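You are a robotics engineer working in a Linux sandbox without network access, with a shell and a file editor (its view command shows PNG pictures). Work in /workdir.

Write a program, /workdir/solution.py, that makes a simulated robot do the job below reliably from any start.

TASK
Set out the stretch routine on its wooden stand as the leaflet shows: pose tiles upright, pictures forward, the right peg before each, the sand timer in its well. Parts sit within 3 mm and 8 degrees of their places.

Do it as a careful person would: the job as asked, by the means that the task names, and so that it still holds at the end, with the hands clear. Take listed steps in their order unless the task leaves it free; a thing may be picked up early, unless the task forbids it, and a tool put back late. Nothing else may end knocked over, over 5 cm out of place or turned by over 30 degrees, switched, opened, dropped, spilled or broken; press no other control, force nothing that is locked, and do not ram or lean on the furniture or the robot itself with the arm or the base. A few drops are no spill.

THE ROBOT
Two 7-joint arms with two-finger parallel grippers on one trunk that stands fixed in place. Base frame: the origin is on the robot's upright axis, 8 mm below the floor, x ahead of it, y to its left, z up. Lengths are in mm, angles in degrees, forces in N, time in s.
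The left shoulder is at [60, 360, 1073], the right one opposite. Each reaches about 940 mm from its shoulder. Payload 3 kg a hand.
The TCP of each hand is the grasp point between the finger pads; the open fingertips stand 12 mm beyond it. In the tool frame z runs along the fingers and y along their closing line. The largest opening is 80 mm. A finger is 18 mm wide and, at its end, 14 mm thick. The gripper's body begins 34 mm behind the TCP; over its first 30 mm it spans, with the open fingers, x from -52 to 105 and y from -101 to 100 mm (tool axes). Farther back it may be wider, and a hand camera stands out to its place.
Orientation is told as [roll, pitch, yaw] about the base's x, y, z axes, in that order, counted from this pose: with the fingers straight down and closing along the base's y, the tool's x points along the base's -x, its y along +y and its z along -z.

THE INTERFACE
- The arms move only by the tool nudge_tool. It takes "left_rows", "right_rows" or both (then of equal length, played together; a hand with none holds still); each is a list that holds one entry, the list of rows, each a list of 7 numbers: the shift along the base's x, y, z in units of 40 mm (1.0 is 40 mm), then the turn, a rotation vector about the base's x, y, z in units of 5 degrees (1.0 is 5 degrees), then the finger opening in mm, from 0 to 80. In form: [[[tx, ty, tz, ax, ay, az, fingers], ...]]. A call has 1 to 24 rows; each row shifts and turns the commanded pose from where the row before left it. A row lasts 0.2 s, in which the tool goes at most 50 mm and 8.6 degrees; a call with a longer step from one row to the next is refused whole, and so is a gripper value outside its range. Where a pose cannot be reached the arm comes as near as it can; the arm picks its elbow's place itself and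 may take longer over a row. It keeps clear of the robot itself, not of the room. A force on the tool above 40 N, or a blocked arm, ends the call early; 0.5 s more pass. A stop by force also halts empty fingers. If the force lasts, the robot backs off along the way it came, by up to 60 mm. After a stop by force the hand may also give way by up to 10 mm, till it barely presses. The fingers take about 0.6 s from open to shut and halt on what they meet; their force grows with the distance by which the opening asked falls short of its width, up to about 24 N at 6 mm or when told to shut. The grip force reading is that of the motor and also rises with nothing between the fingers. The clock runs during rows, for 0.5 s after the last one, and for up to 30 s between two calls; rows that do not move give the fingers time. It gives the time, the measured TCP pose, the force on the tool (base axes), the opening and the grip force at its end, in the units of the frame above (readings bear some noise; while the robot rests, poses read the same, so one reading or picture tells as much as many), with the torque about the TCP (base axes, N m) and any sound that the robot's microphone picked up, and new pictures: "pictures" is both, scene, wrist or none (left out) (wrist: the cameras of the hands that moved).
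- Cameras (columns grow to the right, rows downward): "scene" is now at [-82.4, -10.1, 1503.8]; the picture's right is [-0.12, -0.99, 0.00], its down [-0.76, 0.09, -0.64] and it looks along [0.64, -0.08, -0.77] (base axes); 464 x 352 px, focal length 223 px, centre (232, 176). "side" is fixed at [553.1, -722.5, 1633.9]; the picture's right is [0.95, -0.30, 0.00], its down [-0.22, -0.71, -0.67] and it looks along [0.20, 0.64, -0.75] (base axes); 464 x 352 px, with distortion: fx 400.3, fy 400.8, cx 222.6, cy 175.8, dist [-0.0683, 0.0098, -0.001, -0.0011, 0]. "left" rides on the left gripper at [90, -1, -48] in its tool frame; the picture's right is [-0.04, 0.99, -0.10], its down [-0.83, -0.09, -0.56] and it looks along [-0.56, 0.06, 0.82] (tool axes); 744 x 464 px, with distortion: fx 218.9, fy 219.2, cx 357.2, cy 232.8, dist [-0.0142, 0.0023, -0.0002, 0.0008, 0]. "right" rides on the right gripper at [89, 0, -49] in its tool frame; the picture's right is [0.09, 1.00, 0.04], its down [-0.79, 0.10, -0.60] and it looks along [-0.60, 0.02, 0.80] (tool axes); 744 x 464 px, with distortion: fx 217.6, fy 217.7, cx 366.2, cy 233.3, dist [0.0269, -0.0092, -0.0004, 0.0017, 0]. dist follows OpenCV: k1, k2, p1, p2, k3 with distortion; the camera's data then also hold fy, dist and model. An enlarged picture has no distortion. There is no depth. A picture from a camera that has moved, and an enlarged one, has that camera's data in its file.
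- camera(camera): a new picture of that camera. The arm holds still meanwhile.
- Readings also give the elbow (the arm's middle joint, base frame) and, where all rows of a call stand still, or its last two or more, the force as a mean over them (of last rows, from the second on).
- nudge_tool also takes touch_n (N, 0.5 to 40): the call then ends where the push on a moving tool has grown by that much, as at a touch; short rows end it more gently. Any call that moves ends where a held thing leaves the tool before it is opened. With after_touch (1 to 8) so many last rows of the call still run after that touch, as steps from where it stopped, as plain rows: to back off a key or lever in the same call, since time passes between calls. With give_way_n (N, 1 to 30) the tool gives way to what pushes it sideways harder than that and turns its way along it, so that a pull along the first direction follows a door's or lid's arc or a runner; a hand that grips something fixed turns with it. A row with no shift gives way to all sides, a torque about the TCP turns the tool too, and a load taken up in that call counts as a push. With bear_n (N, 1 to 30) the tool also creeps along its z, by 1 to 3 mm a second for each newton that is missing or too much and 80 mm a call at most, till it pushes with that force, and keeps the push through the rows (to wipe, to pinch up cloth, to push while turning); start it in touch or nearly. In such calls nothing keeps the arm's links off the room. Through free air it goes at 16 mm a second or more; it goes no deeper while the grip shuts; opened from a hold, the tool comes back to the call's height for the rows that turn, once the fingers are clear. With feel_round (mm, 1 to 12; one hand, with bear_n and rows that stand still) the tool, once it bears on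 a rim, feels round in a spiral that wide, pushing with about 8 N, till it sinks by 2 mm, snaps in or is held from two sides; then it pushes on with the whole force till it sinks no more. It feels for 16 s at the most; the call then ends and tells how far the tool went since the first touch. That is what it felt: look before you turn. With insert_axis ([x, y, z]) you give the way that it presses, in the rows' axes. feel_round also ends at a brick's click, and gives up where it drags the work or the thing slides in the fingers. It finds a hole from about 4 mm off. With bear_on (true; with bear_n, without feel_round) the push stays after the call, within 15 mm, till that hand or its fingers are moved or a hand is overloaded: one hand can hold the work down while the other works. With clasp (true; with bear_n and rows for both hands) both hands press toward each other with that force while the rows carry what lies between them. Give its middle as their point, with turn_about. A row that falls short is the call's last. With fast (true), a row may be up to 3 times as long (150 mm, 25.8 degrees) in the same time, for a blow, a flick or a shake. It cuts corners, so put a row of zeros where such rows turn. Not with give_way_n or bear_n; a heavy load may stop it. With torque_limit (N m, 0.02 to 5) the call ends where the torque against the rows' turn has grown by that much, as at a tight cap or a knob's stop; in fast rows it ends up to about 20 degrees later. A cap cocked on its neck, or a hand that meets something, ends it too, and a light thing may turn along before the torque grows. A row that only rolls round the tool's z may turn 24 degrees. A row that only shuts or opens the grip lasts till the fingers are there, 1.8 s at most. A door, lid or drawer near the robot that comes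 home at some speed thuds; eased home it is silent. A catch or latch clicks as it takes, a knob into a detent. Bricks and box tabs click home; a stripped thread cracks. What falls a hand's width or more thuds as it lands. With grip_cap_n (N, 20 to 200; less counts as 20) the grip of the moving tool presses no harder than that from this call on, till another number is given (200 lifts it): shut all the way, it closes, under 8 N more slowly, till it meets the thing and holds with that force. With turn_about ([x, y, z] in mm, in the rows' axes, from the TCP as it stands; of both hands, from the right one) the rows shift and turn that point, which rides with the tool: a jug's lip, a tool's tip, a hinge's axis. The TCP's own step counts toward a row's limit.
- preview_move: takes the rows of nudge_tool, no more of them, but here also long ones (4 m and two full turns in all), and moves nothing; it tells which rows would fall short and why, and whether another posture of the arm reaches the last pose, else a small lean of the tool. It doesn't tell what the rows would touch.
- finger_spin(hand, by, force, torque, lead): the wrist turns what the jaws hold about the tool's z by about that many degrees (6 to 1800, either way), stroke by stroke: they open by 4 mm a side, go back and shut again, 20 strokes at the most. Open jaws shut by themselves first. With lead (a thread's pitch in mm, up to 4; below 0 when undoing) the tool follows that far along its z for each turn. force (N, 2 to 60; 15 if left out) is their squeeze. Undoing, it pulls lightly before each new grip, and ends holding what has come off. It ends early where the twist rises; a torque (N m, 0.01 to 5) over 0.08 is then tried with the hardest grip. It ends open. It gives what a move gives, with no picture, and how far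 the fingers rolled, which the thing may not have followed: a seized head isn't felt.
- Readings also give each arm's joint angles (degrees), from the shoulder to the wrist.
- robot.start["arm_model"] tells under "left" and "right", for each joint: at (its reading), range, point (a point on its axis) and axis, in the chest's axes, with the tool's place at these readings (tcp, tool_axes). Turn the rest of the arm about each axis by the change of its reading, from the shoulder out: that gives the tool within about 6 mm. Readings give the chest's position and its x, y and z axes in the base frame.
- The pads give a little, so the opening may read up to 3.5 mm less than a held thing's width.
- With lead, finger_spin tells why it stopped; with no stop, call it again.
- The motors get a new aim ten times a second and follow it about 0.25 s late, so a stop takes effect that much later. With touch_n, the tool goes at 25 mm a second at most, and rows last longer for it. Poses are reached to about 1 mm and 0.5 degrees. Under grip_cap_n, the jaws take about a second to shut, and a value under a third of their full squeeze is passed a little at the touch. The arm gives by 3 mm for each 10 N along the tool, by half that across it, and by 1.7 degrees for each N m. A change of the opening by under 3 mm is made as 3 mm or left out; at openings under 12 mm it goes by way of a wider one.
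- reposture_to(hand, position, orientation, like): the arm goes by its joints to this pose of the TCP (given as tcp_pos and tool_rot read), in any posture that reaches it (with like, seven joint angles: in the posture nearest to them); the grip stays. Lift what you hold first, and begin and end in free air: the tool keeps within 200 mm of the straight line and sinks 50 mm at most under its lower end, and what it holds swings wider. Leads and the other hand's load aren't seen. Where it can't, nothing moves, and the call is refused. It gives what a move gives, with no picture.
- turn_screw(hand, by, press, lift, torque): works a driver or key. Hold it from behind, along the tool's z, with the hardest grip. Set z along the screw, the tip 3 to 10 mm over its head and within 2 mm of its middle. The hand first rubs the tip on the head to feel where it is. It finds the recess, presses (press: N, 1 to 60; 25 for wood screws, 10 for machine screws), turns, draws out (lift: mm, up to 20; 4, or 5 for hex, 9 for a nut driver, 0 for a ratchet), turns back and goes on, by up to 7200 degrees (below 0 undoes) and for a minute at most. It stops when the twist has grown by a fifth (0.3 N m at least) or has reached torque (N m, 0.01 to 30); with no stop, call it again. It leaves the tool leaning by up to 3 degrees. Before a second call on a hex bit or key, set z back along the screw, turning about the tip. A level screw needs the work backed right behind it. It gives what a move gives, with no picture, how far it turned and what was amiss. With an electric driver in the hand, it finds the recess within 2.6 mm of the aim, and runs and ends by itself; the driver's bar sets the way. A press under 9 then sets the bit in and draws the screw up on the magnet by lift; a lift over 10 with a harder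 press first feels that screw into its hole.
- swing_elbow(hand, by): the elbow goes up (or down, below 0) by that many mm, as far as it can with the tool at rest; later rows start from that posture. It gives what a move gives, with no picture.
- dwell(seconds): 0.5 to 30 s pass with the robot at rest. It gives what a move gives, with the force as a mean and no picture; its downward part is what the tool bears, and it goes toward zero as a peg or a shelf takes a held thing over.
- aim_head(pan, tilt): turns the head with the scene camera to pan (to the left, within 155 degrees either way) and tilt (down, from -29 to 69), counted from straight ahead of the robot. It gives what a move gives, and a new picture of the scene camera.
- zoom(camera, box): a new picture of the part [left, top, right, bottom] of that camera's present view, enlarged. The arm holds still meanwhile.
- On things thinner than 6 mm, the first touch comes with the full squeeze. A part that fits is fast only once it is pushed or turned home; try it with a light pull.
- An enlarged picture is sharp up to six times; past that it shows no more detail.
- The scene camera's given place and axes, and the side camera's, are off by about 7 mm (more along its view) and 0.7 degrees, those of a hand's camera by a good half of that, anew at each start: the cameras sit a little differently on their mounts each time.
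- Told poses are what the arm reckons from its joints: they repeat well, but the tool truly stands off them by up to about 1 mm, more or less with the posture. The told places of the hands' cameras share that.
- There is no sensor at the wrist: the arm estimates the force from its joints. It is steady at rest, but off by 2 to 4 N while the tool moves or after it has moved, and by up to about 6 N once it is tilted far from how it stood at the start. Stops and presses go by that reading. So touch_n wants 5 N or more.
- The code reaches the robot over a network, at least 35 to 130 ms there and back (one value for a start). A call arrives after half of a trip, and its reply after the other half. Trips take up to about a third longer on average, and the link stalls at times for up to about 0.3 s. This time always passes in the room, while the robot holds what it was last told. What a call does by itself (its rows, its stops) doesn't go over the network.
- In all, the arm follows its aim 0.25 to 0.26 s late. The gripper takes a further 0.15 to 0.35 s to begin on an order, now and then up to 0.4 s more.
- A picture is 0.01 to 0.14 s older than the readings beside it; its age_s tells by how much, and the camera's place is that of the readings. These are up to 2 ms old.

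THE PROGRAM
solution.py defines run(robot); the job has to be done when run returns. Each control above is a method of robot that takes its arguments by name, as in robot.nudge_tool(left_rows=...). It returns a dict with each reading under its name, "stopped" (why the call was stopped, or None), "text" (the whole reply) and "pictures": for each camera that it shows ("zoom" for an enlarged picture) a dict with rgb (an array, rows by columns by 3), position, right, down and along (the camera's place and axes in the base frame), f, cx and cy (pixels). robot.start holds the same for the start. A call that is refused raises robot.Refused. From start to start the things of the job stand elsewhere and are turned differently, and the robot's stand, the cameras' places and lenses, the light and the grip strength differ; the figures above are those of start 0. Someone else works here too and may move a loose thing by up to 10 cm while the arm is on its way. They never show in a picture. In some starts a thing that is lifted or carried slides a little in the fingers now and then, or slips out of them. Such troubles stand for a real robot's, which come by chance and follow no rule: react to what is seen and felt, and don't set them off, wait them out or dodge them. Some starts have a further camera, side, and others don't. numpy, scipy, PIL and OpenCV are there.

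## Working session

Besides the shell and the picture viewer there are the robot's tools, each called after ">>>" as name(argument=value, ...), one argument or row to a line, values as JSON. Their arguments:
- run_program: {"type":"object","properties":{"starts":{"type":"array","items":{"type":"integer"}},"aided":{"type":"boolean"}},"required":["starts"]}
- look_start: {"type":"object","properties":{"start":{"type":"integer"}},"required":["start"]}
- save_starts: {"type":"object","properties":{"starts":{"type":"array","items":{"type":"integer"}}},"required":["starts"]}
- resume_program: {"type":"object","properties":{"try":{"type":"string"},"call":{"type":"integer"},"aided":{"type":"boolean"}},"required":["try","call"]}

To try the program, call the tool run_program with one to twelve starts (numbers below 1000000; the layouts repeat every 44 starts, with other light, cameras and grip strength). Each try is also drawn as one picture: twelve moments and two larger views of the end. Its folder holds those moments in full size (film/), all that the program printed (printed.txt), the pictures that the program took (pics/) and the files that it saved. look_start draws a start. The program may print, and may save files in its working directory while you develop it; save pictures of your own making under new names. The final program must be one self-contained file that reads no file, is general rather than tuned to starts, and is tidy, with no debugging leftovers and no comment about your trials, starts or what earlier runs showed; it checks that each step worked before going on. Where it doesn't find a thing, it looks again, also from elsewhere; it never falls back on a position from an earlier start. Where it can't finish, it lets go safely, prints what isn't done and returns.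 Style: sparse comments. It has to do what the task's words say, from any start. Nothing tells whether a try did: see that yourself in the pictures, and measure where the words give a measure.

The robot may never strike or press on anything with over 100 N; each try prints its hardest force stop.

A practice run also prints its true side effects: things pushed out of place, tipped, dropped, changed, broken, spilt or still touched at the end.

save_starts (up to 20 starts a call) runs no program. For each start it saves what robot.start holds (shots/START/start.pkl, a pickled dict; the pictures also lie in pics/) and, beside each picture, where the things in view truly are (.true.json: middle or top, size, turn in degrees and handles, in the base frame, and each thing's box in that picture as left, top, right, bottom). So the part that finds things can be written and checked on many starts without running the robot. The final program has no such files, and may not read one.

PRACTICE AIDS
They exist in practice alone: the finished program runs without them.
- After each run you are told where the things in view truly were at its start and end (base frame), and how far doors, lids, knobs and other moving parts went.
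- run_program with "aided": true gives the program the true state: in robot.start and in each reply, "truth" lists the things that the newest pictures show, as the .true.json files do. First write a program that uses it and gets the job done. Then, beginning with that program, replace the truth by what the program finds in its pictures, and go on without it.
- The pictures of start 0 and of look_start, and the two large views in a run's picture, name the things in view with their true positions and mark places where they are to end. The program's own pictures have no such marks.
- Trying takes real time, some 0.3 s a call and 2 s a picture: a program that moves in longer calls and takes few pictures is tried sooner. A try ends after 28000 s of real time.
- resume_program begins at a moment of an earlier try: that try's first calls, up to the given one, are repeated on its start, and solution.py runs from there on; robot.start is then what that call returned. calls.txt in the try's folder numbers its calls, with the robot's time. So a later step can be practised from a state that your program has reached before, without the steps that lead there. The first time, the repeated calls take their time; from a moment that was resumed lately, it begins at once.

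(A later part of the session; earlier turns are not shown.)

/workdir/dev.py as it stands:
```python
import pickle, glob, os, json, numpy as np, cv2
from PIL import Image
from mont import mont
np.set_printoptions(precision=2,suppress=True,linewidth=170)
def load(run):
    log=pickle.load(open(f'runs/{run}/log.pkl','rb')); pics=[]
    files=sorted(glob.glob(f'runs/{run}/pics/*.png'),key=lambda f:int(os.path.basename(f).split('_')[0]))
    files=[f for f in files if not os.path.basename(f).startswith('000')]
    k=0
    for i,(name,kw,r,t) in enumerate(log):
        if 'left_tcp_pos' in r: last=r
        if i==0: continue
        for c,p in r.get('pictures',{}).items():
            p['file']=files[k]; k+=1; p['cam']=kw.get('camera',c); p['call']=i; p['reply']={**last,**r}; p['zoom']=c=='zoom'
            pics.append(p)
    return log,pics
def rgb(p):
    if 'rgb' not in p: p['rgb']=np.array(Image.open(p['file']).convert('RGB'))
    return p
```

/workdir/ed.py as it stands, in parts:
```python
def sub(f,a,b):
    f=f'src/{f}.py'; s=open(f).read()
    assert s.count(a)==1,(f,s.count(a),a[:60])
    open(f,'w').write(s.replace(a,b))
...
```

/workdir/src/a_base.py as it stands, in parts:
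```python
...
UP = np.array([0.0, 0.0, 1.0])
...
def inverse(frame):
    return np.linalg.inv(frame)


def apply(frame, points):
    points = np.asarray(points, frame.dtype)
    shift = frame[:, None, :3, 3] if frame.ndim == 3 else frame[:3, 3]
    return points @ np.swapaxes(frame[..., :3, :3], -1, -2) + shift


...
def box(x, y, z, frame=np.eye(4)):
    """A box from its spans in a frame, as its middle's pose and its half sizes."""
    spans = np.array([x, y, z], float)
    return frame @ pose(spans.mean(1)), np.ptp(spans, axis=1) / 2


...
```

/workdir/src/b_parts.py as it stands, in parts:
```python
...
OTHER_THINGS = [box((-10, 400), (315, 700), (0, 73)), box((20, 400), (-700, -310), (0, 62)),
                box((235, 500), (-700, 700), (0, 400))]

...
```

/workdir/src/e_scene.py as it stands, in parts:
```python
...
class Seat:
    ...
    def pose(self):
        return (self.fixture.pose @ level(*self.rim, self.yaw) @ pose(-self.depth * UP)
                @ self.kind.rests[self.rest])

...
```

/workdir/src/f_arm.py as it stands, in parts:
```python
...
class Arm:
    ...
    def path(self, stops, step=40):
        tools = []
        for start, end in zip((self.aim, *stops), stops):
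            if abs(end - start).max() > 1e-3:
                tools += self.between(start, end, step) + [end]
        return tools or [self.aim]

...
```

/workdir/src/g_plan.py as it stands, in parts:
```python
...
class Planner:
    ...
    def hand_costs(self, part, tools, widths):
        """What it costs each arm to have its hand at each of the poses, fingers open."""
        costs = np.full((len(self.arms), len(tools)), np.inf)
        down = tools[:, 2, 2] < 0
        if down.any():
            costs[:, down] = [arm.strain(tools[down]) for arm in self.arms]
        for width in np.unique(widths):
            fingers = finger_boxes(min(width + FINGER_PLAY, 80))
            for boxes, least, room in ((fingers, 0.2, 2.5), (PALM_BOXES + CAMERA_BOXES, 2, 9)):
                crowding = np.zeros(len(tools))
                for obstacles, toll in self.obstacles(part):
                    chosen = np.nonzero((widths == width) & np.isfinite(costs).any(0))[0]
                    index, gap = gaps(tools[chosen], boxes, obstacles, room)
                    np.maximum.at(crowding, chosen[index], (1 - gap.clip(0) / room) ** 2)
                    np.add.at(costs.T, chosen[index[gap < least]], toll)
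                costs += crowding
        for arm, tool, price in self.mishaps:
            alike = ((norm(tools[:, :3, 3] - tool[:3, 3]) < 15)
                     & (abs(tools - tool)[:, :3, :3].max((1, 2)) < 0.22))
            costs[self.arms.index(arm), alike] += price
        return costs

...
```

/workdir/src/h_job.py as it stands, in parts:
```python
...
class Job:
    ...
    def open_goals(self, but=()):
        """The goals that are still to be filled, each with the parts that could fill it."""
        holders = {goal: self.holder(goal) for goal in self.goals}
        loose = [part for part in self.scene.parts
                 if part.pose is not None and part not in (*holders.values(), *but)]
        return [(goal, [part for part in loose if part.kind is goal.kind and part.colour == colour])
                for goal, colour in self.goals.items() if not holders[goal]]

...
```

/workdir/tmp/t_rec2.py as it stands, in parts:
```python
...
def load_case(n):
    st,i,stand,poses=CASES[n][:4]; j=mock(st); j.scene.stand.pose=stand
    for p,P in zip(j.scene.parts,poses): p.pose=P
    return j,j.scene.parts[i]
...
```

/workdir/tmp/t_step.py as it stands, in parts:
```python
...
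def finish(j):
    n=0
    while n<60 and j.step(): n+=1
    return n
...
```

```bash
cd /workdir && cat src/d_leaflet.py src/e_scene.py; cat tmp/x_drop.py; cat summ.py; cat ed.py
```

```text
# ---------------------------------------------------------------- the leaflet

# Places on the leaflet are counted in columns and rows of its pictures.
CELLS = grid(range(2), range(4))[:, None, ::-1]
PEG_ICON = grid(np.linspace(-0.05, 0.05, 5), np.linspace(0.38, 0.46, 5))
TILE_FACE = grid([-4], np.arange(-23, 24, 2), np.arange(18, 69, 2))
CELL_FACE = (TILE_FACE[:, 1:] - (0, 44)) / (-64, -96.5)


def colour_patches(view, middle):
    """The middles of the patches that have a tile's colour and the size of a leaflet's picture."""
    samples = cv2.GaussianBlur(view.rgb, (0, 0), 1) / view.camera.grey / (1 - SIDE_SHADE / 3)
    fits = np.array([likeness(samples, colour) for colour in TILE_COLOURS])
    scale = view.mm_per_pixel(middle)
    for index, fit in enumerate(fits):
        mask = closed(((fits.argmax(0) == index) & (fit > 0.4)).astype(np.uint8), 14 / scale)
        mask = 1 - closed(1 - mask, 9 / scale)
        for contour in cv2.findContours(mask, cv2.RETR_LIST, cv2.CHAIN_APPROX_SIMPLE)[0]:
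            centre, sides, _ = cv2.minAreaRect(contour)
            if (35 < min(sides) * scale and max(sides) * scale < 110
                    and cv2.contourArea(contour) > 0.5 * np.prod(sides)):
                yield centre


def whiteness(samples):
    """How much whiter each sample of a face is than that face's own colour, from 0 to 1."""
    ground = np.percentile(samples, 35, axis=0)
    return ((samples.min(-1) - ground.min()) / (0.5 * ground.max() + 0.05)).clip(0, 1)


def read_leaflet(view, middle):
    """The tile's colour, its figure and the peg's colour for each of the places, or None."""
    centres = np.float32(sorted(colour_patches(view, middle)))
    best, routine = 0.4, None
    for four, columns in itertools.product(itertools.combinations(centres, 4),
                                           itertools.combinations(range(4), 2)):
        corners = [corner for pair in (four[:2], four[2:])
                   for corner in sorted(pair, key=lambda centre: centre[1])]
        warp = cv2.getPerspectiveTransform(np.float32(grid(columns, (0, 1))), np.array(corners))
        misses = norm(cv2.perspectiveTransform(CELLS, warp) - centres).min(1)
        if np.sum(misses * view.mm_per_pixel(middle) < 8) < 6:
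            continue
        faces, icons = (view.colours(cv2.perspectiveTransform(CELLS + spots, warp))
                        / (1 - SIDE_SHADE / 3) for spots in (CELL_FACE, PEG_ICON))
        tile_fits = np.array([likeness(faces, colour).mean(1) for colour in TILE_COLOURS]).T
        peg_fits = np.array([likeness(icons, colour).mean(1) for colour in PEG_COLOURS]).T
        places, tiles = linear_sum_assignment(-tile_fits)
        score = tile_fits[places, tiles].mean() * peg_fits.max(1).mean()
        if score > best:
            best, routine = score, [(TILE_COLOURS[tile], whiteness(face), PEG_COLOURS[peg])
                                    for tile, face, peg in zip(tiles, faces, peg_fits.argmax(1))]
    return routine


def right_way_round(part, guess, views, blockers):
    """Of the poses that give the same outline, the one that the picture or the sand agrees with."""
    if part.kind is PEG:
        return guess
    middle = pose(part.kind.corners.mean(0))
    turns = pose(turn=[(0, 0, 0), (180, 0, 0), (0, 0, 180), (0, 180, 0)])
    poses = guess @ middle @ turns @ inverse(middle)
    scores = 0.02 * poses[:, 2, 2] + (0.08, 0, 0, 0)
    for index, frame in enumerate(poses):
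        points = apply(frame, TILE_FACE if part.kind is TILE else SAND)
        votes, weights = 0, 0
        for view in views:
            seen = view.sees(points, blockers)
            if part.kind is TIMER:
                seen &= view.sees(points, placed(TIMER.boxes, frame))
                weight = seen.mean()
                vote = np.sum(likeness(view.colours(view.project(points[seen])), 'sand') - 0.3)
                vote /= max(seen.sum(), 1)
            else:
                frontal = unit(frame[:3, 3] - view.pose[:3, 3]) @ frame[:3, 0]
                if frontal < 0.15 or seen.mean() < 0.2:
                    continue
                spread = np.cov(part.figure[seen], whiteness(view.colours(view.project(points[seen]))))
                weight = frontal * seen.mean() * spread[0, 0] / part.figure.var()
                vote = spread[0, 1] / np.sqrt((spread[0, 0] + 0.005) * (spread[1, 1] + 0.005)) - 0.3
            votes, weights = votes + weight * vote, weights + weight
        scores[index] += votes / (weights + 0.15)
    note('round', str(part), scores)
    return poses[scores.argmax()]


# ---------------------------------------------------------------- what is where

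@dataclass(frozen=True)
class Seat:
    """A place for a part on a fixture: in a socket of some depth, or resting on its top."""
    kind: Kind
    fixture: Part
    rim: tuple
    depth: float = 0
    yaw: float = 0
    rest: int = 0

    @property
    def pose(self):
        return (self.fixture.pose @ level(*self.rim, self.yaw) @ pose(-self.depth * UP)
                @ self.kind.rests[self.rest])

    def misfit(self, frame):
        """How many mm and degrees a part at this pose is off the seat."""
        off = inverse(self.pose) @ frame
        middle = self.kind.corners.mean(0)
        turn = norm(turn_of(off)) if self.kind is TILE else angle(off[:3, 2], UP)
        return np.array([norm(apply(off, middle) - middle), turn])


class Scene:
    def __init__(self, stand):
        self.mat, self.stand = Part(MAT, 'grey', stand), Part(STAND, 'wood', stand)
        self.racks = [Part(RACK, 'wood', stand @ pose((0, y, 0))) for y in (252, -252)]
        self.strip = Part(STRIP, 'wood', stand @ pose((-105, 0, 0)))
        self.fixtures = [self.mat, self.stand, *self.racks, self.strip]
        self.parts = []
        self.sockets = {
            TILE: [Seat(TILE, self.stand, tuple(rim), 16) for rim in SLOTS]
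            + [Seat(TILE, rack, (x, 0, 12), 9) for rack in self.racks for x in (-93, -31, 31, 93)],
            PEG: [Seat(PEG, self.stand, tuple(rim), 14) for rim in HOLES]
            + [Seat(PEG, self.strip, (0, y, 18), 14) for y in range(-147, 148, 42)],
            TIMER: [Seat(TIMER, self.stand, tuple(WELL), 16)]}

    def others(self, without=None):
        return [solid for part in self.parts if part is not without for solid in part.boxes]

    def solids(self, without=None):
        return self.others(without) + [solid for part in self.fixtures if part is not without
                                       for solid in part.boxes]

    def furniture(self):
        return placed(OTHER_THINGS, self.mat.pose) + [solid for part in self.fixtures
                                                      for solid in part.boxes]

    def is_free(self, seat, part):
        return not touching(placed(part.kind.boxes, seat.pose), self.others(part), within=5)

    def socket_of(self, part):
        return next((seat for seat in self.sockets[part.kind]
                     if part.pose is not None and seat.misfit(part.pose)[0] < 8), None)

    def stopovers(self, part, choice=2):
        """The seats where a part can be put down to grip it anew: none, the sockets, or all."""
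        kind, seats = part.kind, []
        if choice > 0:
            seats += [replace(seat, yaw=yaw) for seat in self.sockets[kind]
                      for yaw in ((0, 180) if kind is TILE else (0,))]
        if choice > 1:
            tops = [(self.mat, (-51, y, 0)) for y in (-120, -40, 40, 120)]
            tops += [(rack, (x, 0, 12)) for rack in self.racks for x in (-62, 0)]
            tops += [(self.stand, (86, -150, 52))]
            seats += [Seat(kind, fixture, rim, 0, yaw, rest) for fixture, rim in tops
                      for rest in kind.steady for yaw in range(0, 360, 45 if rest in (1, 2) else 90)]
        return [seat for seat in seats if self.is_free(seat, part)]

    def spots(self):
        """Points all over the tops of the fixtures and of the table round them."""
        spots = apply(self.mat.pose, grid(np.arange(-230, 260, 3), np.arange(-420, 420, 3), [-60]))
        for fixture in self.fixtures:
            for middle, half in fixture.boxes:
                over = (abs(apply(inverse(middle), spots)) < half)[:, :2].all(1)
                spots[over, 2] = spots[over, 2].clip(middle[2, 3] + half[2])
        return spots

    def move(self, fixture, new):
        """Notes a fixture's new pose; the parts in its sockets go along."""
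        for part in self.parts:
            if (seat := self.socket_of(part)) and seat.fixture is fixture:
                part.pose = new @ inverse(fixture.pose) @ part.pose
        fixture.pose = new

    def consider(self, part, guesses, views, least):
        """Takes the part to be at the best of the guesses, if the views bear that out.

        It stays level unless they clearly show that it leans or stands proud.
        """
        part.pose = None
        poses = np.array([refine(part, guess, views, self.solids(), trust)
                          for trust in (ON_A_TOP, ANYHOW) for guess in guesses])
        scores = certainty(part, poses, views, self.solids())
        scores[len(guesses):] -= 0.06
        scores[gaps(poses, part.kind.boxes, self.others(), within=-4)[0]] = 0
        note('try', str(part), scores)
        if scores.max() > least:
            part.pose = right_way_round(part, poses[scores.argmax()], views, self.solids())

    def find(self, views, least):
        """Finds all parts anew: where they were or in a socket, else anywhere."""
        guesses, near = [], pose(grid((0, -2, 2), (0, -2, 2), [0]))
        for part in self.parts:
            if part.pose is not None:
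                self.consider(part, [part.pose], views, 0.4 if self.socket_of(part) else least)
        for part in self.missing():
            seats = self.sockets[part.kind]
            poses = np.concatenate([seat.pose @ near for seat in seats])
            ratings = rating(part, poses, views, self.solids()).reshape(len(seats), -1)
            guesses += [(scores.max(), part, seat, seat.pose @ near[scores.argmax()])
                        for seat, scores in zip(seats, ratings)]
        for score, part, seat, guess in 2 * sorted(guesses, key=lambda guess: -guess[0]):
            if score > 0.35 and part.pose is None and self.is_free(seat, part):
                self.consider(part, [guess], views, least - 0.03)
        for tumbled in (False, True):
            for part in self.missing():
                self.consider(part, [search(part, self.spots(), rest, tumbled, views, self.solids())
                                     for rest in part.kind.rests[:4]], views, least)

    def missing(self):
        return [part for part in self.parts if part.pose is None]


_line_up = Job.line_up
def line_up(self, arm, seat, spin):
    if not hasattr(self, 'dice'):
        self.dice, self.drops = np.random.default_rng(int(abs(self.robot.start['left_tcp_pos'][0]) * 10)), 0
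    if self.dice.random() < (0.25 if arm.part.kind is not PEG else 0.15) and self.drops < 4:
        self.drops += 1
        tool = seat.pose @ spin @ inverse(arm.held)
        path = arm.path(self.way(arm, shifted(tool, (seat.depth + 20) * UP))[:2])
        dist = norm(np.array(path)[:, :3, 3] - arm.taken[:3, 3])
        k = max(1, min(np.argmax(dist >= min(self.dice.uniform(35, 130), dist.max())) - 1, len(path) - 2))
        arm.play(path[:k])
        note('dropping', str(arm.part))
        opening, part, arm.part = arm.opening, arm.part, None
        arm.opening = min(opening + 16, 80)
        arm.play(path[k:k + 3])
        arm.opening, arm.part = opening, part
        arm.play([arm.aim] * 2)
    return _line_up(self, arm, seat, spin)
Job.line_up = line_up
import sys
from rv import *
def summ(run,everything=False):
    R=Run(run); print('==',run); line=''
    def out(l):
        if everything or any(k in l for k in('SLIDE','ERR','FAIL','!','UNREACH','missing [\'','PECK','slid')): print(l)
    for n in R.N:
        t=n[1]
        if t=='move':
            out(line); lean=angle(n[6][:3,2],-UP)
            line=f'{n[0]} {n[2]} c{n[3]:.1f} {n[4][0]} w{n[5]} l{lean:.0f} ->{n[7].split()[1]}'
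        if t=='gripped': line+=f' g({n[3]:.0f},{n[4]:.1f})'
        if t=='hold':
            v=[p for p in R.pics if p['call']<=n[0] and not p['zoom']][-1]; T=v['reply'].get('truth')
            if norm(n[4][[0,2]])>2.1: line+=f' SLIDE@{n[0]}{n[4].round(1)}'
            if T:
                off,tt=truth_off(globals(),part_of(n[2]),T,n[3])
                if off is not None and 2.2<norm(off)<28: line+=f' ERR@{n[0]}{off.round(1)}'
        if t=='lower': line+=f' {"PECK" if n[2] or n[3] else ""}{n[4]:.0f}'
        if t=='put': line+=' ok' if n[3] else ' FAIL'
        if t=='slid': line+=f' slid {n[2]:.0f} short {n[3]:.1f} F{n[4]}'
        if t=='regrip': line+=' !REGRIP'
        if t=='dropping': line+=' (drop)'
        if t=='unreachable': line+=' UNREACH'
        if t=='trouble': line+=f' !{n[0]} {n[2]}'
        if t=='survey': line+=f' [survey {n[0]} missing {[a for a,P in n[2] if P is None]}]'
    out(line)
for r in sys.argv[1:]:
    if r!='all': summ(r,'all' in sys.argv)
def sub(f,a,b):
    f=f'src/{f}.py'; s=open(f).read()
    assert s.count(a)==1,(f,s.count(a),a[:60])
    open(f,'w').write(s.replace(a,b))
def block(f,a,z,b):
    """replace from a up to (not including) z"""
    f=f'src/{f}.py'; s=open(f).read()
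    assert s.count(a)==1,(f,s.count(a),a[:60])
    i=s.index(a); j=s.index(z,i+1) if z else len(s)
    open(f,'w').write(s[:i]+b+s[j:])
```

```bash
cd /workdir && cat tmp/t_rec2.py; echo ------; cat tmp/t29.py; echo ------; cat tmp/t_step.py; echo -----; cat rv.py; ls runs | tail -30
```

```text
import sys; sys.path.insert(0,'.'); sys.path.insert(0,'tmp')
from drops import *
from multiprocessing import Pool
CASES=pickle.load(open('tmp/drops_one.pkl','rb'))+pickle.load(open('tmp/drops_straight.pkl','rb'))
def mdrag(s,m):
    s.setbacks[m.part]+=1; s.mishaps.append((m.arm,m.tool,1))
    s.out.append(f"{m.part.colour[:3]}{m.part.kind.name[0].upper()}DRAG{m.drag[:2].round()}:{m.cost:.1f}")
    m.part.pose=shifted(m.part.pose,m.drag+UP)
    for p,P in zip(s.scene.parts,drop(s.scene,m.part,np.zeros(3),np.random.default_rng(0))): p.pose=P
Mock.drag=mdrag
def load_case(n):
    st,i,stand,poses=CASES[n][:4]; j=mock(st); j.scene.stand.pose=stand
    for p,P in zip(j.scene.parts,poses): p.pose=P
    return j,j.scene.parts[i]
def where(n):
    c=CASES[n]; k={'tile':TILE,'peg':PEG,'sand timer':TIMER}[c[5]]
    return apply(inverse(c[4])@c[3][c[1]],k.heart)
def one(n):
    j,p=load_case(n); L=inverse(j.scene.mat.pose)@p.pose; h=apply(L,p.kind.heart)
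    desc=f'{n} s{CASES[n][0]} {p.kind.name} at {h.round()} X{apply(p.pose,p.kind.heart)[0]:.0f} up {L[2,:3].round(1)}'
    if h[2]<-30: return p.kind.name,'floor',desc,0
    if j.scene.socket_of(p): return p.kind.name,'socket',desc,0
    t=time.time(); finish(j)
    return p.kind.name,'open' if j.open_goals() else 'ok',desc+' '+' '.join(o for o in j.out if o.startswith(p.colour[:3]+p.kind.name[0].upper()))[-110:]+f' open {len(j.open_goals())}',time.time()-t
if __name__=='__main__':
    ids=[n for n in range(len(CASES)) for x,y,z in [where(n)] if eval(sys.argv[1])]
    with Pool(2) as P: res=P.map(one,ids,1)
    import collections; print(sorted(collections.Counter(r[:2] for r in res).items()),'max t',max(r[3] for r in res))
    pickle.dump(dict(zip(ids,res)),open('tmp/rec.pkl','wb'))
    for r in sorted(res):
        if (r[1]=='open' or 'DRAG' in r[2]) and 'v' in sys.argv: print(r[1],r[2])
------
import sys; sys.path.insert(0,'.'); sys.path.insert(0,'tmp')
from t_rec2 import *
for n in map(int,sys.argv[1:]):
    j,p=load_case(n); sc=j.scene; M=sc.mat.pose
    print(n,M[:3,3].round(),(inverse(M)@p.pose).round(2)[:3].tolist())
    g=random_grips(p.kind); T=p.pose@g.poses; ok=(T[:,2,2]<-0.1)
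    ok[ok]=np.isfinite([a.strain(T[ok]) for a in j.arms]).any(0); print('  reach',ok.sum(),end=' ')
    for name,obs in [('mat',sc.mat.boxes),('racks',sc.racks[0].boxes+sc.racks[1].boxes),('stand',sc.stand.boxes),('back',placed(OTHER_THINGS[2:],M)),('sides',placed(OTHER_THINGS[:2],M)),('parts',sc.others(p))]:
        for w in np.unique(g.widths):
            c=np.nonzero(ok&(g.widths==w))[0]
            ok[c[gaps(T[c],hand_boxes(w+6),obs,0.2)[0]]]=False
        print(name,ok.sum(),end=' ')
    d=DragPlanner(sc,j.arms,[],3); s,c=d.drags(p); k=np.argsort(c)[:6]; print('\n  ',[(s[i,:2].round().tolist(),c[i].round(1)) for i in k],np.isfinite(c).sum())
------
import sys; sys.path.insert(0,'.'); sys.path.insert(0,'tmp')
import t_plan
from t_plan import *
src(vars(t_plan),'h_job'); Job=t_plan.Job
class Mock(Job):
    def take(s,m): return True
    def put(s,m):
        c,seat,spin=s.planner.put(m,m.held,m.onward)
        assert np.isfinite(c)
        goal=list(s.goals).index(seat)%8+1 if seat in s.goals and s.goals[seat]==m.part.colour else seat.fixture.kind.name[:3]+str(seat.rest)
        s.out.append(f"{m.part.colour[:3]}{m.part.kind.name[0].upper()}{m.arm.name[0]}{angle(m.tool[:3,2],-UP):.0f}>{goal}:{m.cost:.1f}"); m.part.pose=seat.pose@spin
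    def survey(s,retry): pass
    def slide_stand(s,h,by):
        ends=shifted(s.holder(h).pose@GRIPS[TILE].poses,by*s.scene.stand.pose[:3,0])
        m=s.planner.best_grip(s.holder(h),np.array([a.strain(ends) for a in s.arms]))
        s.out.append(f'SLIDE{by:.0f}:{m.cost:.1f}'); s.scene.move(s.scene.stand,s.scene.stand.pose@pose((by,0,0)))
def mock(st):
    sc,arms=setup(st); j=Mock(arms[0].robot); j.arms=arms; j.scene=sc; j.planner=Planner(sc,arms,j.mishaps); j.out=[]
    j.goals={**dict(zip(sc.sockets[TILE],TILE_COLOURS)),**dict(zip(sc.sockets[PEG],'rwwbbrwr')),sc.sockets[TIMER][0]:'white'}
    return j
def finish(j):
    n=0
    while n<60 and j.step(): n+=1
    return n
if __name__=='__main__':
  for st in map(int,sys.argv[1:]):
    j=mock(st); t0=time.time(); n=finish(j)
    print(st,round(time.time()-t0),n,*j.out,'OPEN' if j.open_goals() else '',flush=True)
-----
from data import *
import build
def note(*a): pass
src(globals(),*build.ORDER)
class Run:
    def __init__(s,run):
        s.log,s.pics=load(run); s.N=pickle.load(open(f'runs/{run}/notes.pkl','rb'))
        c=[n for n in s.N if n[1]=='calibrated'][0]; s.stand=c[2]; s.C={}
        for k,(m,g) in c[3].items():
            s.C[k]=Camera(None,k); s.C[k].mount=m; s.C[k].grey=g
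    def view(s,call):
        p=[p for p in s.pics if p['call']==call][0]; v=View(rgb(p),s.C[p['cam']]); n=p['cam']; v.pic=p
        if n!='scene':
            r=p['reply']; T=pose(r[n+'_tcp_pos'],Rotation.from_euler('xyz',r[n+'_tool_rot'],degrees=True).as_rotvec(degrees=True))@TOOL_DOWN
            v.hand=placed(finger_boxes(r[n+'_width']+4)+PALM_BOXES[:2],T); v.tool=T
        return v
    def notes(s,tag,lo=0,hi=9999): return [n for n in s.N if n[1]==tag and lo<=n[0]<=hi]
def part_of(name):
    c,k=name.split(' ',1); return Part({'tile':TILE,'peg':PEG,'sand timer':TIMER}[k],c)
def plot(x,Y,lo,hi,w=700,h=300,title=''):
    im=np.full((h,w,3),255,np.uint8); rng=np.random.default_rng(0)
    X=lambda a:(np.asarray(a)-x[0])/(x[-1]-x[0])*(w-1); Yy=lambda a:(hi-np.asarray(a))/(hi-lo)*(h-1)
    for g in np.arange(np.ceil(lo*10),hi*10)/10: cv2.line(im,(0,int(Yy(g))),(w,int(Yy(g))),(220,220,220)); cv2.putText(im,'%.1f'%g,(0,int(Yy(g))),0,.35,(0,0,0))
    for y in Y: cv2.polylines(im,[np.int32(np.c_[X(x),Yy(np.nan_to_num(y))]*8)],False,tuple(int(c) for c in rng.integers(0,200,3)),1,cv2.LINE_AA,3)
    cv2.putText(im,title,(40,15),0,.5,(0,0,0)); return im
def survey_of(R,c):
    S=R.notes('survey',c,c)[-1][2]; sc=Scene(R.stand)
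    for f,(n,P) in zip(sc.fixtures,S[17:]): f.pose=P
    for n,P in S[:17]: p=part_of(n); p.pose=P; sc.parts.append(p)
    V=[R.view(p['call']) for p in R.pics if c-25<p['call']<=c and (p['cam']!='scene' or p['zoom'])][-8:]
    return sc,V
008_start1
008_start2
008_start3
008_start4
008_start5
008_start6
008_start7
008_start8
008_start9
009_start4
009_start9
010_start9
011_start9
012_start2
012_start4
012_start9
013_start0
013_start13
013_start18
013_start2
013_start7
013_start8
014_start45
014_start47
014_start49
014_start50
014_start54
014_start55
014_start56
014_start59
```

```bash
cd /workdir && export OMP_NUM_THREADS=1 && sed -i 's/path = arm.path(self.way(arm, shifted(tool, (seat.depth + 20) \* UP))\[:2\])/path = arm.path(self.low_way(arm, shifted(tool, (seat.depth + 20) * UP)))/' tmp/x_drop.py && cat tmp/t_clut.py | head -40; time python tmp/t_step.py 0 4 9 2>&1 | cut -c1-700
```

```text
import sys; sys.path.insert(0,'.')
from data import *
from truth import things
src(globals(),'a_base','b_parts','c_view','d_see','e_scene')
ims=[]
for s in range(20):
    if s<10:
        log,V,S,M=dataset(globals(),s); v=V[0]
    else:
        v=View(pickle.load(open(f'shots/{s}/start.pkl','rb'))['pictures']['scene'],Camera(None,'scene'))
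        q,z,*_=kit_from_truth(things(s)); S=level(*q[:2],z,np.degrees(q[2]))
    im=draw_boxes(globals(),v,placed([box((0,240),(305,520),(72,73)),box((240,241),(-520,520),(0,1)),box((0,240),(-520,-305),(56,57))],S),k=2)
    c=(v.project(apply(S,np.array([150.,0,50])))*2).astype(int)
    ims.append(np.pad(im,((300,300),(300,300),(0,0)))[c[1]+300-125:c[1]+300+105,c[0]+300-290:c[0]+300+290])
mont(ims,'tmp/a.png',4,.85)
0 3 20 pinTl20>1:1.7 oraTl30>sta0:5.0 oraTr10>2:2.6 yelTl10>rac0:3.4 yelTr20>3:2.1 greTr20>4:2.2 teaTr10>5:1.5 bluTr20>6:2.2 purTr20>7:2.1 greTr0>8:2.3 rPl30>1:1.1 wPl30>2:1.1 wPr30>3:1.1 bPr30>4:1.1 bPl30>5:1.1 rPl30>6:1.1 wPl0>rac1:8.4 wPl25>7:3.6 rPr20>8:1.6 whiSr30>1:1.0 
4 2 21 pinTr20>sta0:4.0 pinTl10>sta0:2.3 pinTl20>1:1.0 yelTl20>3:1.7 oraTl0>rac0:5.1 oraTl20>2:2.2 greTr20>sta0:3.8 greTl30>4:2.1 teaTl20>5:1.0 bluTl20>6:2.2 purTl20>7:2.2 greTr20>8:2.1 rPl30>1:1.1 wPl30>2:1.1 wPl30>3:1.1 bPl30>4:1.1 bPl38>5:1.2 rPl30>6:1.1 wPr30>7:1.1 rPr30>8:1.1 whiSl30>1:1.0 
9 3 18 pinTl10>1:1.3 oraTl20>2:2.1 yelTr20>3:2.1 greTr20>4:2.1 teaTr20>5:1.0 bluTl30>6:2.5 purTl20>7:2.1 greTl20>8:2.1 rPr30>1:1.1 wPr30>2:1.1 wPr30>3:1.1 bPr30>4:1.1 bPr30>5:1.1 rPr30>6:1.1 wPl15>rac1:8.3 wPr25>7:3.4 rPl30>8:1.2 whiSl30>1:1.0 
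real	0m8.978s
user	0m8.417s
sys	0m0.277s
```

```bash
cd /workdir && cat data.py | head -70; cat tmp/drops.py; cat tmp/t_plan.py | head -50; ls shots | head -50
```

```text
from dev import *
from truth import kit_from_truth
def src(g,*names):
    for f in names: exec(compile(open(f'src/{f}.py').read(),f,'exec'),g)
def dataset(g,s):
    class G: pass
    m=G(); m.__dict__.update(g)
    log,pics=load(f'008_start{s}')
    C={k:m.Camera(None,k) for k in('left','right','scene')}; M={k:c.mount for k,c in C.items()}
    V=[m.View(rgb(p),C[p['cam']]) for p in pics]
    f=f'tmp/cal{s}.pkl'
    if os.path.exists(f):
        S,M2=pickle.load(open(f,'rb'))
        for k in M: M[k][:]=M2[k]
    else:
        S=m.find_stand(V[1],(750, 0, 810, 0), (180, 220, 25, 12)); sight=[];n=[]
        for v in V[2:4]+V[5:17]:
            S1=m.find_stand(v,(*S[:3,3],m.yaw_of(S)),(45,36,25,3)) if v.camera.mount is not M['scene'] else S
            d=m.find_digits(v,S1,[]) if S1 is not None else {}
            n.append(len(d))
            if len(d)>=2: sight.append((v,d))
        S=m.calibrate(sight,list(M.values()),S); print(s,n,M['scene'][:3,3],m.turn_of(M['scene']))
        pickle.dump((S,M),open(f,'wb'))
    for v,p in zip(V,pics): v.pic=p
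    for ids in ((2,3),(9,10),(15,16)):
        px=[(V[i],V[i].project(m.apply(S,m.grid([-60,-50,-40],np.arange(-130,150,10),[0])))) for i in ids]
        V[ids[0]].camera.grey=np.median(np.concatenate([m.sample(v.rgb,p[v.shows(p)]) for v,p in px]),0)
    for v,p in zip(V,pics):
        n=p['cam']
        if n!='scene':
            r=p['reply']; T=m.pose(r[n+'_tcp_pos'],m.Rotation.from_euler('xyz',r[n+'_tool_rot'],degrees=True).as_rotvec(degrees=True))@np.diag([-1.,1,-1,1])
            v.hand=m.placed(m.finger_boxes(r[n+'_width'])+m.PALM_BOXES,T); v.tool=T
    return log,V,S,M
def draw_boxes(g,v,boxes,im=None,col=(0,255,0),k=1):
    im=cv2.resize(v.rgb.astype(np.uint8),None,fx=k,fy=k,interpolation=cv2.INTER_CUBIC) if im is None else im
    c=g['grid']((-1,1),(-1,1),(-1,1))
    for m,h in boxes:
        P=g['apply'](m,c*h)
        for i in range(8):
            for j in range(i):
                if abs(c[i]-c[j]).sum()==2:
                    L=np.linspace(P[i],P[j],20); L=L[(L-v.pose[:3,3])@v.pose[:3,2]>8]
                    if len(L)>1: cv2.polylines(im,[(((v.project(L)+.5)*k-.5)*8).round().astype(np.int32)],False,col,1,cv2.LINE_AA,3)
    return im
NAMES=dict(zip(['pink','orange','yellow','green','teal','blue','purple','grey'],['cobra','left twist','right twist','half plank','child','down dog','tall kneeling','side bend']))
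def truth_off(g,part,T,P=None):
    P=part.pose if P is None else P
    if part.kind.name=='tile':
        c=g['apply'](P,(0,0,36)); t=[t for t in T if t['name'].startswith(NAMES[part.colour])]
    elif part.kind.name=='peg':
        c=g['apply'](P,(0,0,17)); t=[t for t in T if 'peg' in t['name']]
    else: return None,None
    if not t: return None,None
    t=min(t,key=lambda t:np.linalg.norm(c-t['centre']))
    return c-t['centre'],t
def draw_part(g,v,part,P,blockers=[],size=260,col=(0,255,0)):
    px=v.project(g['apply'](P,part.kind.corners)); mid=(px.min(0)+px.max(0))/2; k=size/(np.ptp(px,axis=0).max()*1.5)
    A=np.array([[k,0,size/2-k*mid[0]],[0,k,size/2-k*mid[1]]])
    im=cv2.warpAffine((v.rgb/v.camera.grey*105).clip(0,255).astype(np.uint8),A,(size,size),flags=cv2.INTER_CUBIC)
    o=g['Outline'](part,P[None],v,blockers)
    for p in o.pixels: cv2.circle(im,tuple(int(x) for x in ((p*k+A[:,2])*8).round()),7,col,-1,cv2.LINE_AA,3)
    return im
import sys; sys.path.insert(0,'.'); sys.path.insert(0,'tmp')
import t_plan,t_step
from t_step import *
import mujoco
def quat(P): return ' '.join(map(str,np.roll(Rotation.from_matrix(P[:3,:3]).as_quat(),1)))
def vec(v): return ' '.join(str(x/1000) for x in v)
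def geom(b): return f'<geom type="box" pos="{vec(b[0][:3,3])}" quat="{quat(b[0])}" size="{vec(b[1])}"/>'
def holed(x,y,z,holes,F):
    """block with rectangular pockets (cx,cy,hx,hy,depth)"""
    d=max(h[4] for h in holes); out=[box(x,y,(z[0],z[1]-d),F)]
    xs=sorted({*x,*[h[0]+s*h[2] for h in holes for s in(-1,1)]})
        hs=sorted([h for h in holes if abs((a+b)/2-h[0])<h[2]],key=lambda h:h[1]); lo=y[0]
        for h in hs: out.append(box((a,b),(lo,h[1]-h[3]),(z[1]-d,z[1]),F)); lo=h[1]+h[3]
        out.append(box((a,b),(lo,y[1]),(z[1]-d,z[1]),F))
    return out
def world(sc):
    M=sc.mat.pose; B=[box((-205,600),(-900,900),(-60,-7),M),box((-135,135),(-300,300),(-40,0),M),box((20,260),(330,480),(-7,70),M),box((70,140),(-440,-320),(-7,50),M)]
    H=lambda k,i:[(*SLOTS[j,:2],4.6,26.6,16) for j in i]+[(*HOLES[j,:2],4.6,4.6,14) for j in i]
    B+=holed((-10,54),(-185,185),(0,24),H(0,range(4,8))+[(22,-152,14,14,16)],sc.stand.pose)+holed((54,118),(-185,185),(0,52),H(0,range(4)),sc.stand.pose)
    for r in sc.racks: B+=holed((-110,110),(-35,35),(0,12),[(x,0,5,27,9) for x in(-93,-31,31,93)],r.pose)
    B+=holed((-13,13),(-164.5,164.5),(0,18),[(0,y,4.6,4.6,15) for y in range(-147,148,42)],sc.strip.pose)
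    G={'tile':'<geom type="box" pos="0 0 .036" size=".004 .026 .036"/>','peg':'<geom type="cylinder" pos="0 0 .007" size=".004 .007" density="2000"/><geom type="cylinder" pos="0 0 .024" size=".007 .01" density="1500"/>',
       'sand timer':'<geom type="cylinder" pos="0 0 .04" size=".013 .04"/>'}
    bodies=''.join(f'<body pos="{vec(p.pose[:3,3])}" quat="{quat(p.pose)}"><freejoint/>{G[p.kind.name]}</body>' for p in sc.parts)
    return mujoco.MjModel.from_xml_string(f'<mujoco><option timestep="0.001" cone="elliptic"><flag multiccd="enable"/></option><default><geom solref="0.005 0.6" solimp=".95 .99 .001" friction="0.8 0.002 0.0002" condim="6" density="700"/></default><worldbody>{"".join(map(geom,B))}{bodies}</worldbody></mujoco>')
def drop(sc,part,vel,rng):
    m=world(sc); d=mujoco.MjData(m); i=sc.parts.index(part); d.qvel[6*i:6*i+6]=np.r_[vel/1000,rng.normal(0,1,3)]
    mujoco.mj_step(m,d,1500); out=[]
    for p,q in zip(sc.parts,d.qpos.reshape(-1,7)):
        P=pose(q[:3]*1000,Rotation.from_quat(np.roll(q[3:],-1)).as_rotvec(degrees=True))
        for s in sc.sockets[p.kind]:
            for f in pose(turn=[(0,0,0),(0,0,180)]):
                if (s.misfit(P@f)<(5,14)).all(): P=s.pose@f
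        out.append(P if p is part or norm(apply(P,p.kind.heart)-apply(p.pose,p.kind.heart))>9 else p.pose)
    return out
if __name__=='__main__':
  for st in map(int,sys.argv[1:]):
    j=mock(st); rng=np.random.default_rng(st); cases=[]; put=j.put
    def put2(m):
        sc=j.scene; held=m.held; c,seat,spin=j.planner.put(m,held,m.onward); arm=m.arm; at=m.part.pose
        m.part.pose=None; arm.part,arm.held,arm.aim,arm.opening,arm.width=m.part,held,shifted(m.tool,22*UP),m.width,m.width
        path=np.array(arm.path(j.way(arm,shifted(seat.pose@spin@inverse(held),(seat.depth+20)*UP))[:2]))
        dist=norm(path[:,:3,3]-m.tool[:3,3]); want=rng.uniform(35,120) if rng.random()<.75 else rng.uniform(30,dist.max())
        k=min(np.argmax(dist>=min(want,dist.max())),len(path)-2)
        m.part.pose=path[k]@held; arm.part=None
        cases.append((st,sc.parts.index(m.part),sc.stand.pose,drop(sc,m.part,(path[k+1]-path[k])[:3,3]/.2,rng)))
        m.part.pose=at; put(m)
    j.put=put2; finish(j); pickle.dump(cases,open(f'tmp/drop{st}.pkl','wb')); print(st,len(cases),flush=True)
import sys; sys.path.insert(0,'.')
from data import *
from truth import things
import time
src(globals(),'a_base','b_parts','c_view','d_see','d_leaflet','e_scene','f_arm','g_plan')
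def note(*a): pass
inv={v:k for k,v in NAMES.items()}
TIM={0:(-53.8,-162.9),1:(-57,-167.5),2:(-37.5,-139.5),3:(-70.5,-129.5),4:(-59,-184),5:(-37.5,-140.6),6:(-70,-179),7:(-68,-155),8:(-38,-169),9:(-38,-170)}
class R: pass
def setup(s):
    r=R(); r.start=pickle.load(open(f'shots/{s}/start.pkl','rb')); T=things(s)
    arms=[Arm(r,n) for n in ('left','right')]
    q,z,*_=kit_from_truth(T); S=level(*q[:2],z,np.degrees(q[2])); sc=Scene(S)
    for t in T:
        if 'tile' in t['name']: sc.parts.append(Part(TILE,inv[t['name'][:-10]],level(*t['centre'],t['yaw']+90)@pose((0,0,-36))))
        elif 'peg' in t['name']:
            c=t['centre']
            if t['tilt']<5: P=level(*c)@pose((0,0,-17))
            elif t['tilt']<95: P=level(*c[:2],z+7,yaw_of(S)+10)@pose(turn=(0,90,0))@pose((0,0,-17))
            else: P=level(*c[:2],z+7,180)@pose(turn=(0,105,0))@pose((0,0,-17))
            sc.parts.append(Part(PEG,'',P))
    for p,c in zip([p for p in sc.parts if p.kind is PEG],np.random.default_rng(s).permutation(list('rwwbbrwr'))): p.colour=c
    sc.parts.append(Part(TIMER,'white',S@pose((*TIM[s%10],0))))
    return sc,arms
if __name__=='__main__':
  for s in map(int,sys.argv[2:]):
    sc,arms=setup(s); pl=Planner(sc,arms); t0=time.time()
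    tiles=list(zip(sc.sockets[TILE],TILE_COLOURS,range(1,9))); pegs=list(zip(sc.sockets[PEG],'rwwbbrwr',range(1,9))); tim=[(sc.sockets[TIMER][0],'white',0)]
    goals=eval(sys.argv[1]); done=set(); out=[]
    while goals:
        opts=[]
        for g in goals:
            ms=[m for m in (pl.plan(p,g[0]) for p in sc.parts if p.kind is g[0].kind and p.colour==g[1] and p not in done) if m]
            if ms: opts.append((min(ms,key=lambda m:m.cost),g))
            if ms and opts[-1][0].cost<6: break
        if not opts: out.append('STUCK '+str([(g[0].kind.name,g[2]) for g in goals])); break
        m,g=min(opts,key=lambda o:o[0].cost); goals.remove(g); done.add(m.part)
        out.append(f"{m.part.kind.name[0]}{g[2]}{'L' if m.part.pose[2,2]<.9 else ''}:{m.cost:.1f}"); m.part.pose=g[0].pose
    print(s,round(time.time()-t0),*out,flush=True)
0
1
10
11
12
13
14
15
16
17
18
19
2
3
4
5
6
7
8
9
```

```bash
cd /workdir && export OMP_NUM_THREADS=1 && python tmp/t_clut.py && cat shots/3/pics/*scene.true.json | python -c "
import json,sys
d=json.load(sys.stdin)
for t in (d if isinstance(d,list) else d.get('things',d)):
    print(t if 'tile' not in t.get('name','') and 'peg' not in t.get('name','') else '',end='')
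" | cut -c1-1500
```

```text
(no output)
```

View /workdir/tmp/a.png

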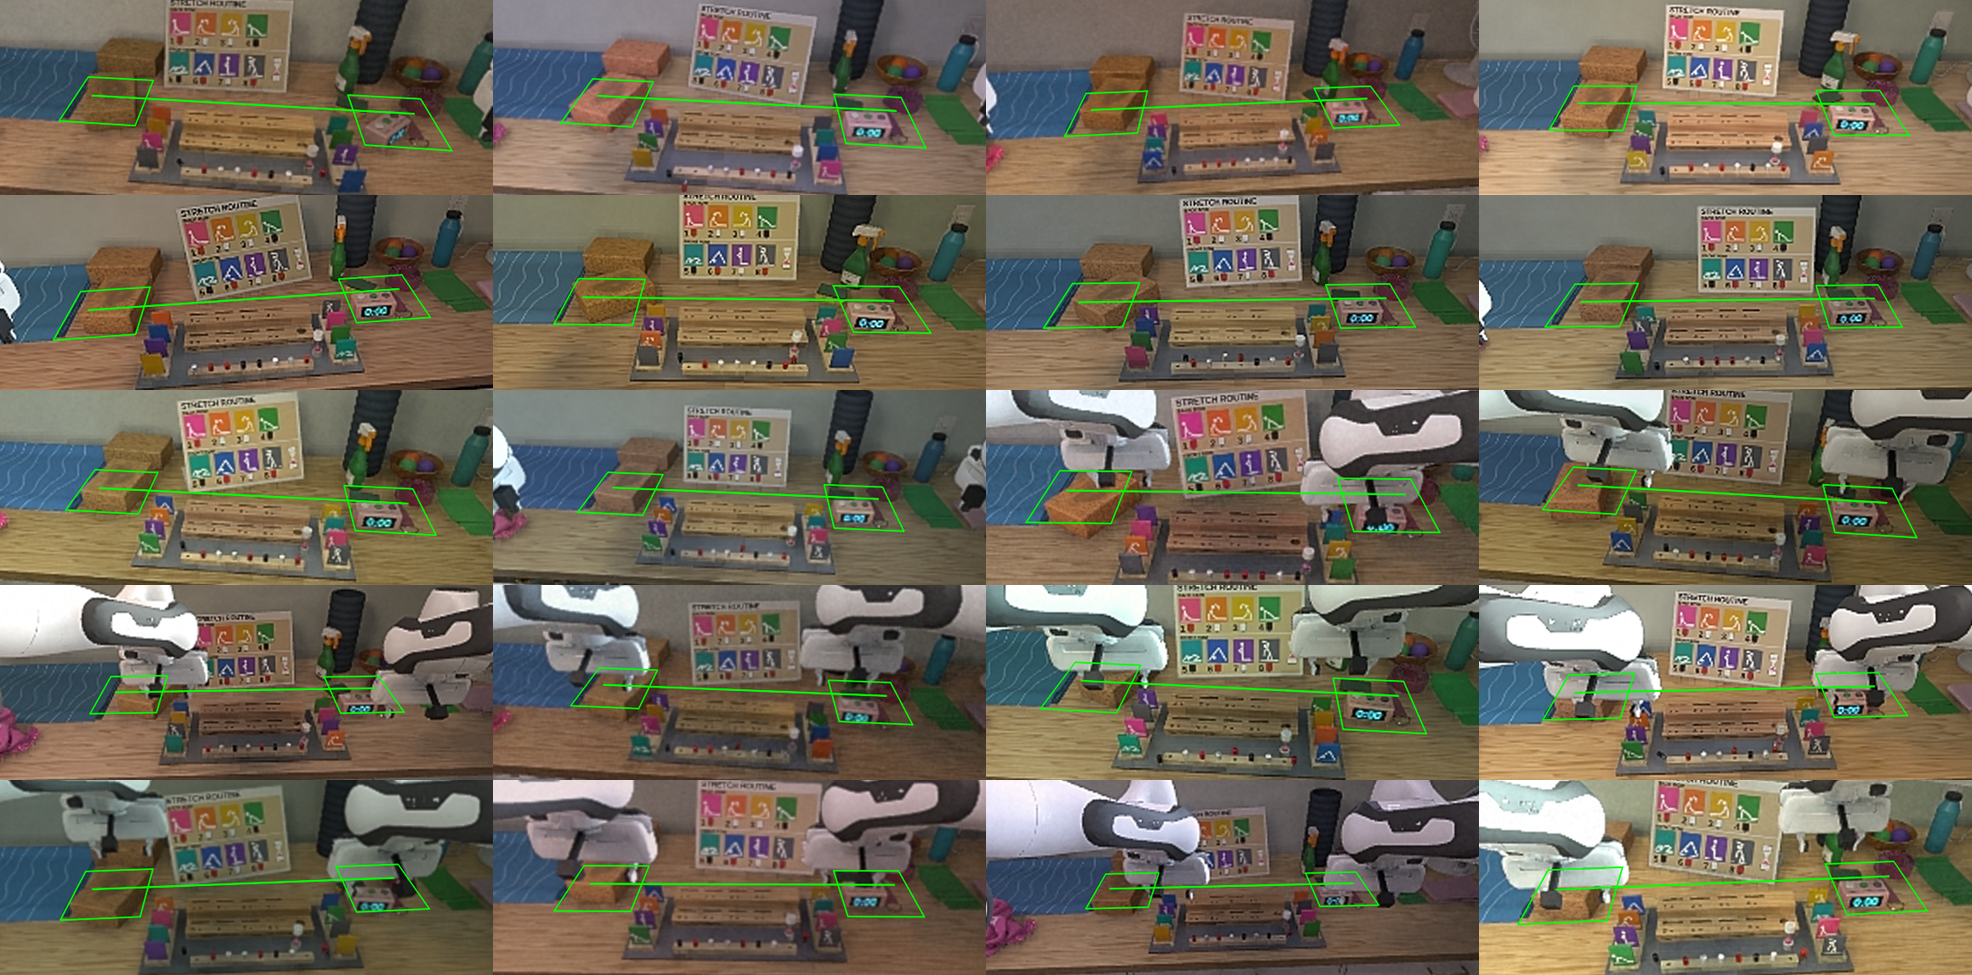

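```bash
cd /workdir && export OMP_NUM_THREADS=1 && python - <<'E'
from ed import *
sub('b_parts',"box((235, 500), (-700, 700), (0, 400))","box((255, 500), (-700, 700), (0, 400))")
sub('g_plan',"""        for obstacles, toll in self.obstacles(part):
            for share in (0.33, 0.66, 1):
                poses = pose(share * shifts + 3 * UP) @ part.pose
""","""        # A part that leans on something rides up over it.
        rise = 3 + np.ptp(apply(part.pose, part.kind.corners)[:, 2]) - 2 * part.kind.half[0]
        for obstacles, toll in self.obstacles(part):
            for share in (0.33, 0.66, 1):
                poses = pose(share * shifts + min(rise, 25) * UP) @ part.pose
""")
E
time python tmp/t_rec2.py 'abs(y)>185 and x>20 and z<30 and n%2==0' v | cut -c1-220
```

```text
[(('tile', 'ok'), 32), (('tile', 'open'), 15)] max t 33.83342218399048
ok 2102 s13 tile at [ 38. 284.  16.] X832 up [ 1. -0. -0.] purTDRAG[-69. -58.]:5.7 purTl20>rac2:11.7 purTl30>rac0:6.6 purTl30>rac0:3.3 purTl20>7:2.1 open 0
ok 2168 s14 tile at [ 69. 248.  16.] X759 up [ 1. -0.  0.] greTDRAG[-90.   0.]:5.4 greTl20>rac2:10.4 greTr30>rac0:5.4 greTl20>8:2.2 open 0
ok 856 s13 tile at [ 33. 284.  16.] X827 up [ 1. -0. -0.] purTDRAG[-69. -58.]:5.3 purTl20>rac2:11.7 purTl30>rac0:6.6 purTl30>rac0:3.3 purTl20>7:2.1 open 0
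open 1218 s19 tile at [123. 291.  10.] X778 up [-0.9  0.4 -0. ] bluTDRAG[ 25. -43.]:12.0 bluTDRAG[-13. -22.]:11.5 open 1
open 1272 s0 tile at [ 143. -223.    3.] X836 up [ 1.   0.1 -0.1] teaTDRAG[-13. -22.]:11.7 open 1
open 1446 s3 tile at [147. 265.   6.] X880 up [-0.9  0.4 -0. ] teaTDRAG[-23.  -9.]:11.8 open 1
open 1808 s8 tile at [ 83. 250.  16.] X929 up [-1. -0. -0.]  open 1
open 1810 s8 tile at [106. 233.  16.] X950 up [-1.  0.  0.]  open 1
open 1836 s9 tile at [141. 260.   7.] X808 up [-1.   0.  -0.3] bluTDRAG[-85.  31.]:11.1 open 1
open 1940 s11 tile at [160. 233.   1.] X860 up [-1.  -0.1 -0.1] greTl20>8:2.2 open 1
open 200 s3 tile at [149. 261.   2.] X882 up [-1.   0.1 -0. ] teaTDRAG[ -4. -25.]:12.2 teaTDRAG[-12.  22.]:12.0 teaTDRAG[-19. -16.]:13.1 open 1
open 2020 s12 tile at [183. 213.  -3.] X983 up [-1.  0. -0.]  open 1
open 2166 s14 tile at [125. 251.  10.] X816 up [-0.9  0.  -0.4] purTDRAG[-90.   0.]:9.5 open 1
open 2454 s19 tile at [ 171. -193.    1.] X833 up [-1.   0.1 -0.1]  4. -25.]:12.5 greTDRAG[-4. 25.]:12.8 greTDRAG[  4. -25.]:12.7 greTDRAG[-4. 25.]:12.1 greTDRAG[  4. -25.]:13.8 open 1
open 2462 s19 tile at [148. 256.   2.] X804 up [-1.  -0.  -0.1] bluTDRAG[-13. -22.]:11.8 bluTDRAG[-19. -16.]:10.8 open 1
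open 312 s5 tile at [139. 269.   8.] X893 up [ 1.  -0.1 -0.2] yelTDRAG[-90.   0.]:11.3 open 1
open 328 s5 tile at [ 143. -249.    7.] X896 up [-1.   0.  -0.3] teaTDRAG[-90.   0.]:10.4 open 1
open 956 s15 tile at [ 155. -265.    2.] X920 up [-1.  -0.  -0.1]  open 1
real	3m30.112s
user	6m31.058s
sys	0m2.548s
```

```bash
cd /workdir && export OMP_NUM_THREADS=1 && cat > tmp/t30.py <<'E'
import sys; sys.path.insert(0,'.'); sys.path.insert(0,'tmp')
from t_rec2 import *
for n in map(int,sys.argv[1:]):
    j,p=load_case(n); finish(j); M=inverse(j.scene.mat.pose)
    print(n,j.out[-8:])
    for g,parts in j.open_goals():
        for q in parts: print('  open',q,apply(M@q.pose,q.kind.heart).round(),(M@q.pose)[2,:3].round(2),j.setbacks[q])
E
python tmp/t30.py 312 2166 1940 1836
```

```text
312 ['bPr30>4:1.1', 'bPl30>5:1.1', 'rPl30>6:1.1', 'wPl30>7:1.1', 'whiSr30>1:1.0', 'rPr0>rac1:9.3', 'rPr25>8:4.5', 'yelTDRAG[-85. -31.]:10.8']
  open yellow tile [ -624.   550. -1050.] [-0.21  0.15 -0.97] 1
2166 ['bPr30>5:1.1', 'rPr30>6:1.1', 'rPr15>sta1:8.0', 'rPr25>8:3.2', 'whiSl30>1:1.0', 'wPr21>str0:7.8', 'wPr30>7:1.1', 'purTDRAG[-90.   0.]:9.6']
  open purple tile [ 2880.  -322. -5052.] [ 0.98  0.19 -0.07] 1
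1940 ['wPl30>2:1.1', 'wPl30>3:1.1', 'bPr30>4:1.1', 'bPl38>5:1.2', 'rPl38>6:1.2', 'wPr30>7:1.1', 'rPr30>8:1.1', 'whiSl30>1:1.0']
  open green tile [160. 233.   1.] [-0.99 -0.08 -0.07] 0
1836 ['bPr30>4:1.1', 'bPr30>5:1.1', 'rPr30>6:1.1', 'wPl15>rac1:8.3', 'wPr25>7:3.4', 'rPl30>8:1.2', 'whiSl30>1:1.0', 'bluTDRAG[-50.   0.]:10.8']
  open blue tile [ 1219.   270. -1574.] [ 0.84  0.23 -0.49] 1
```

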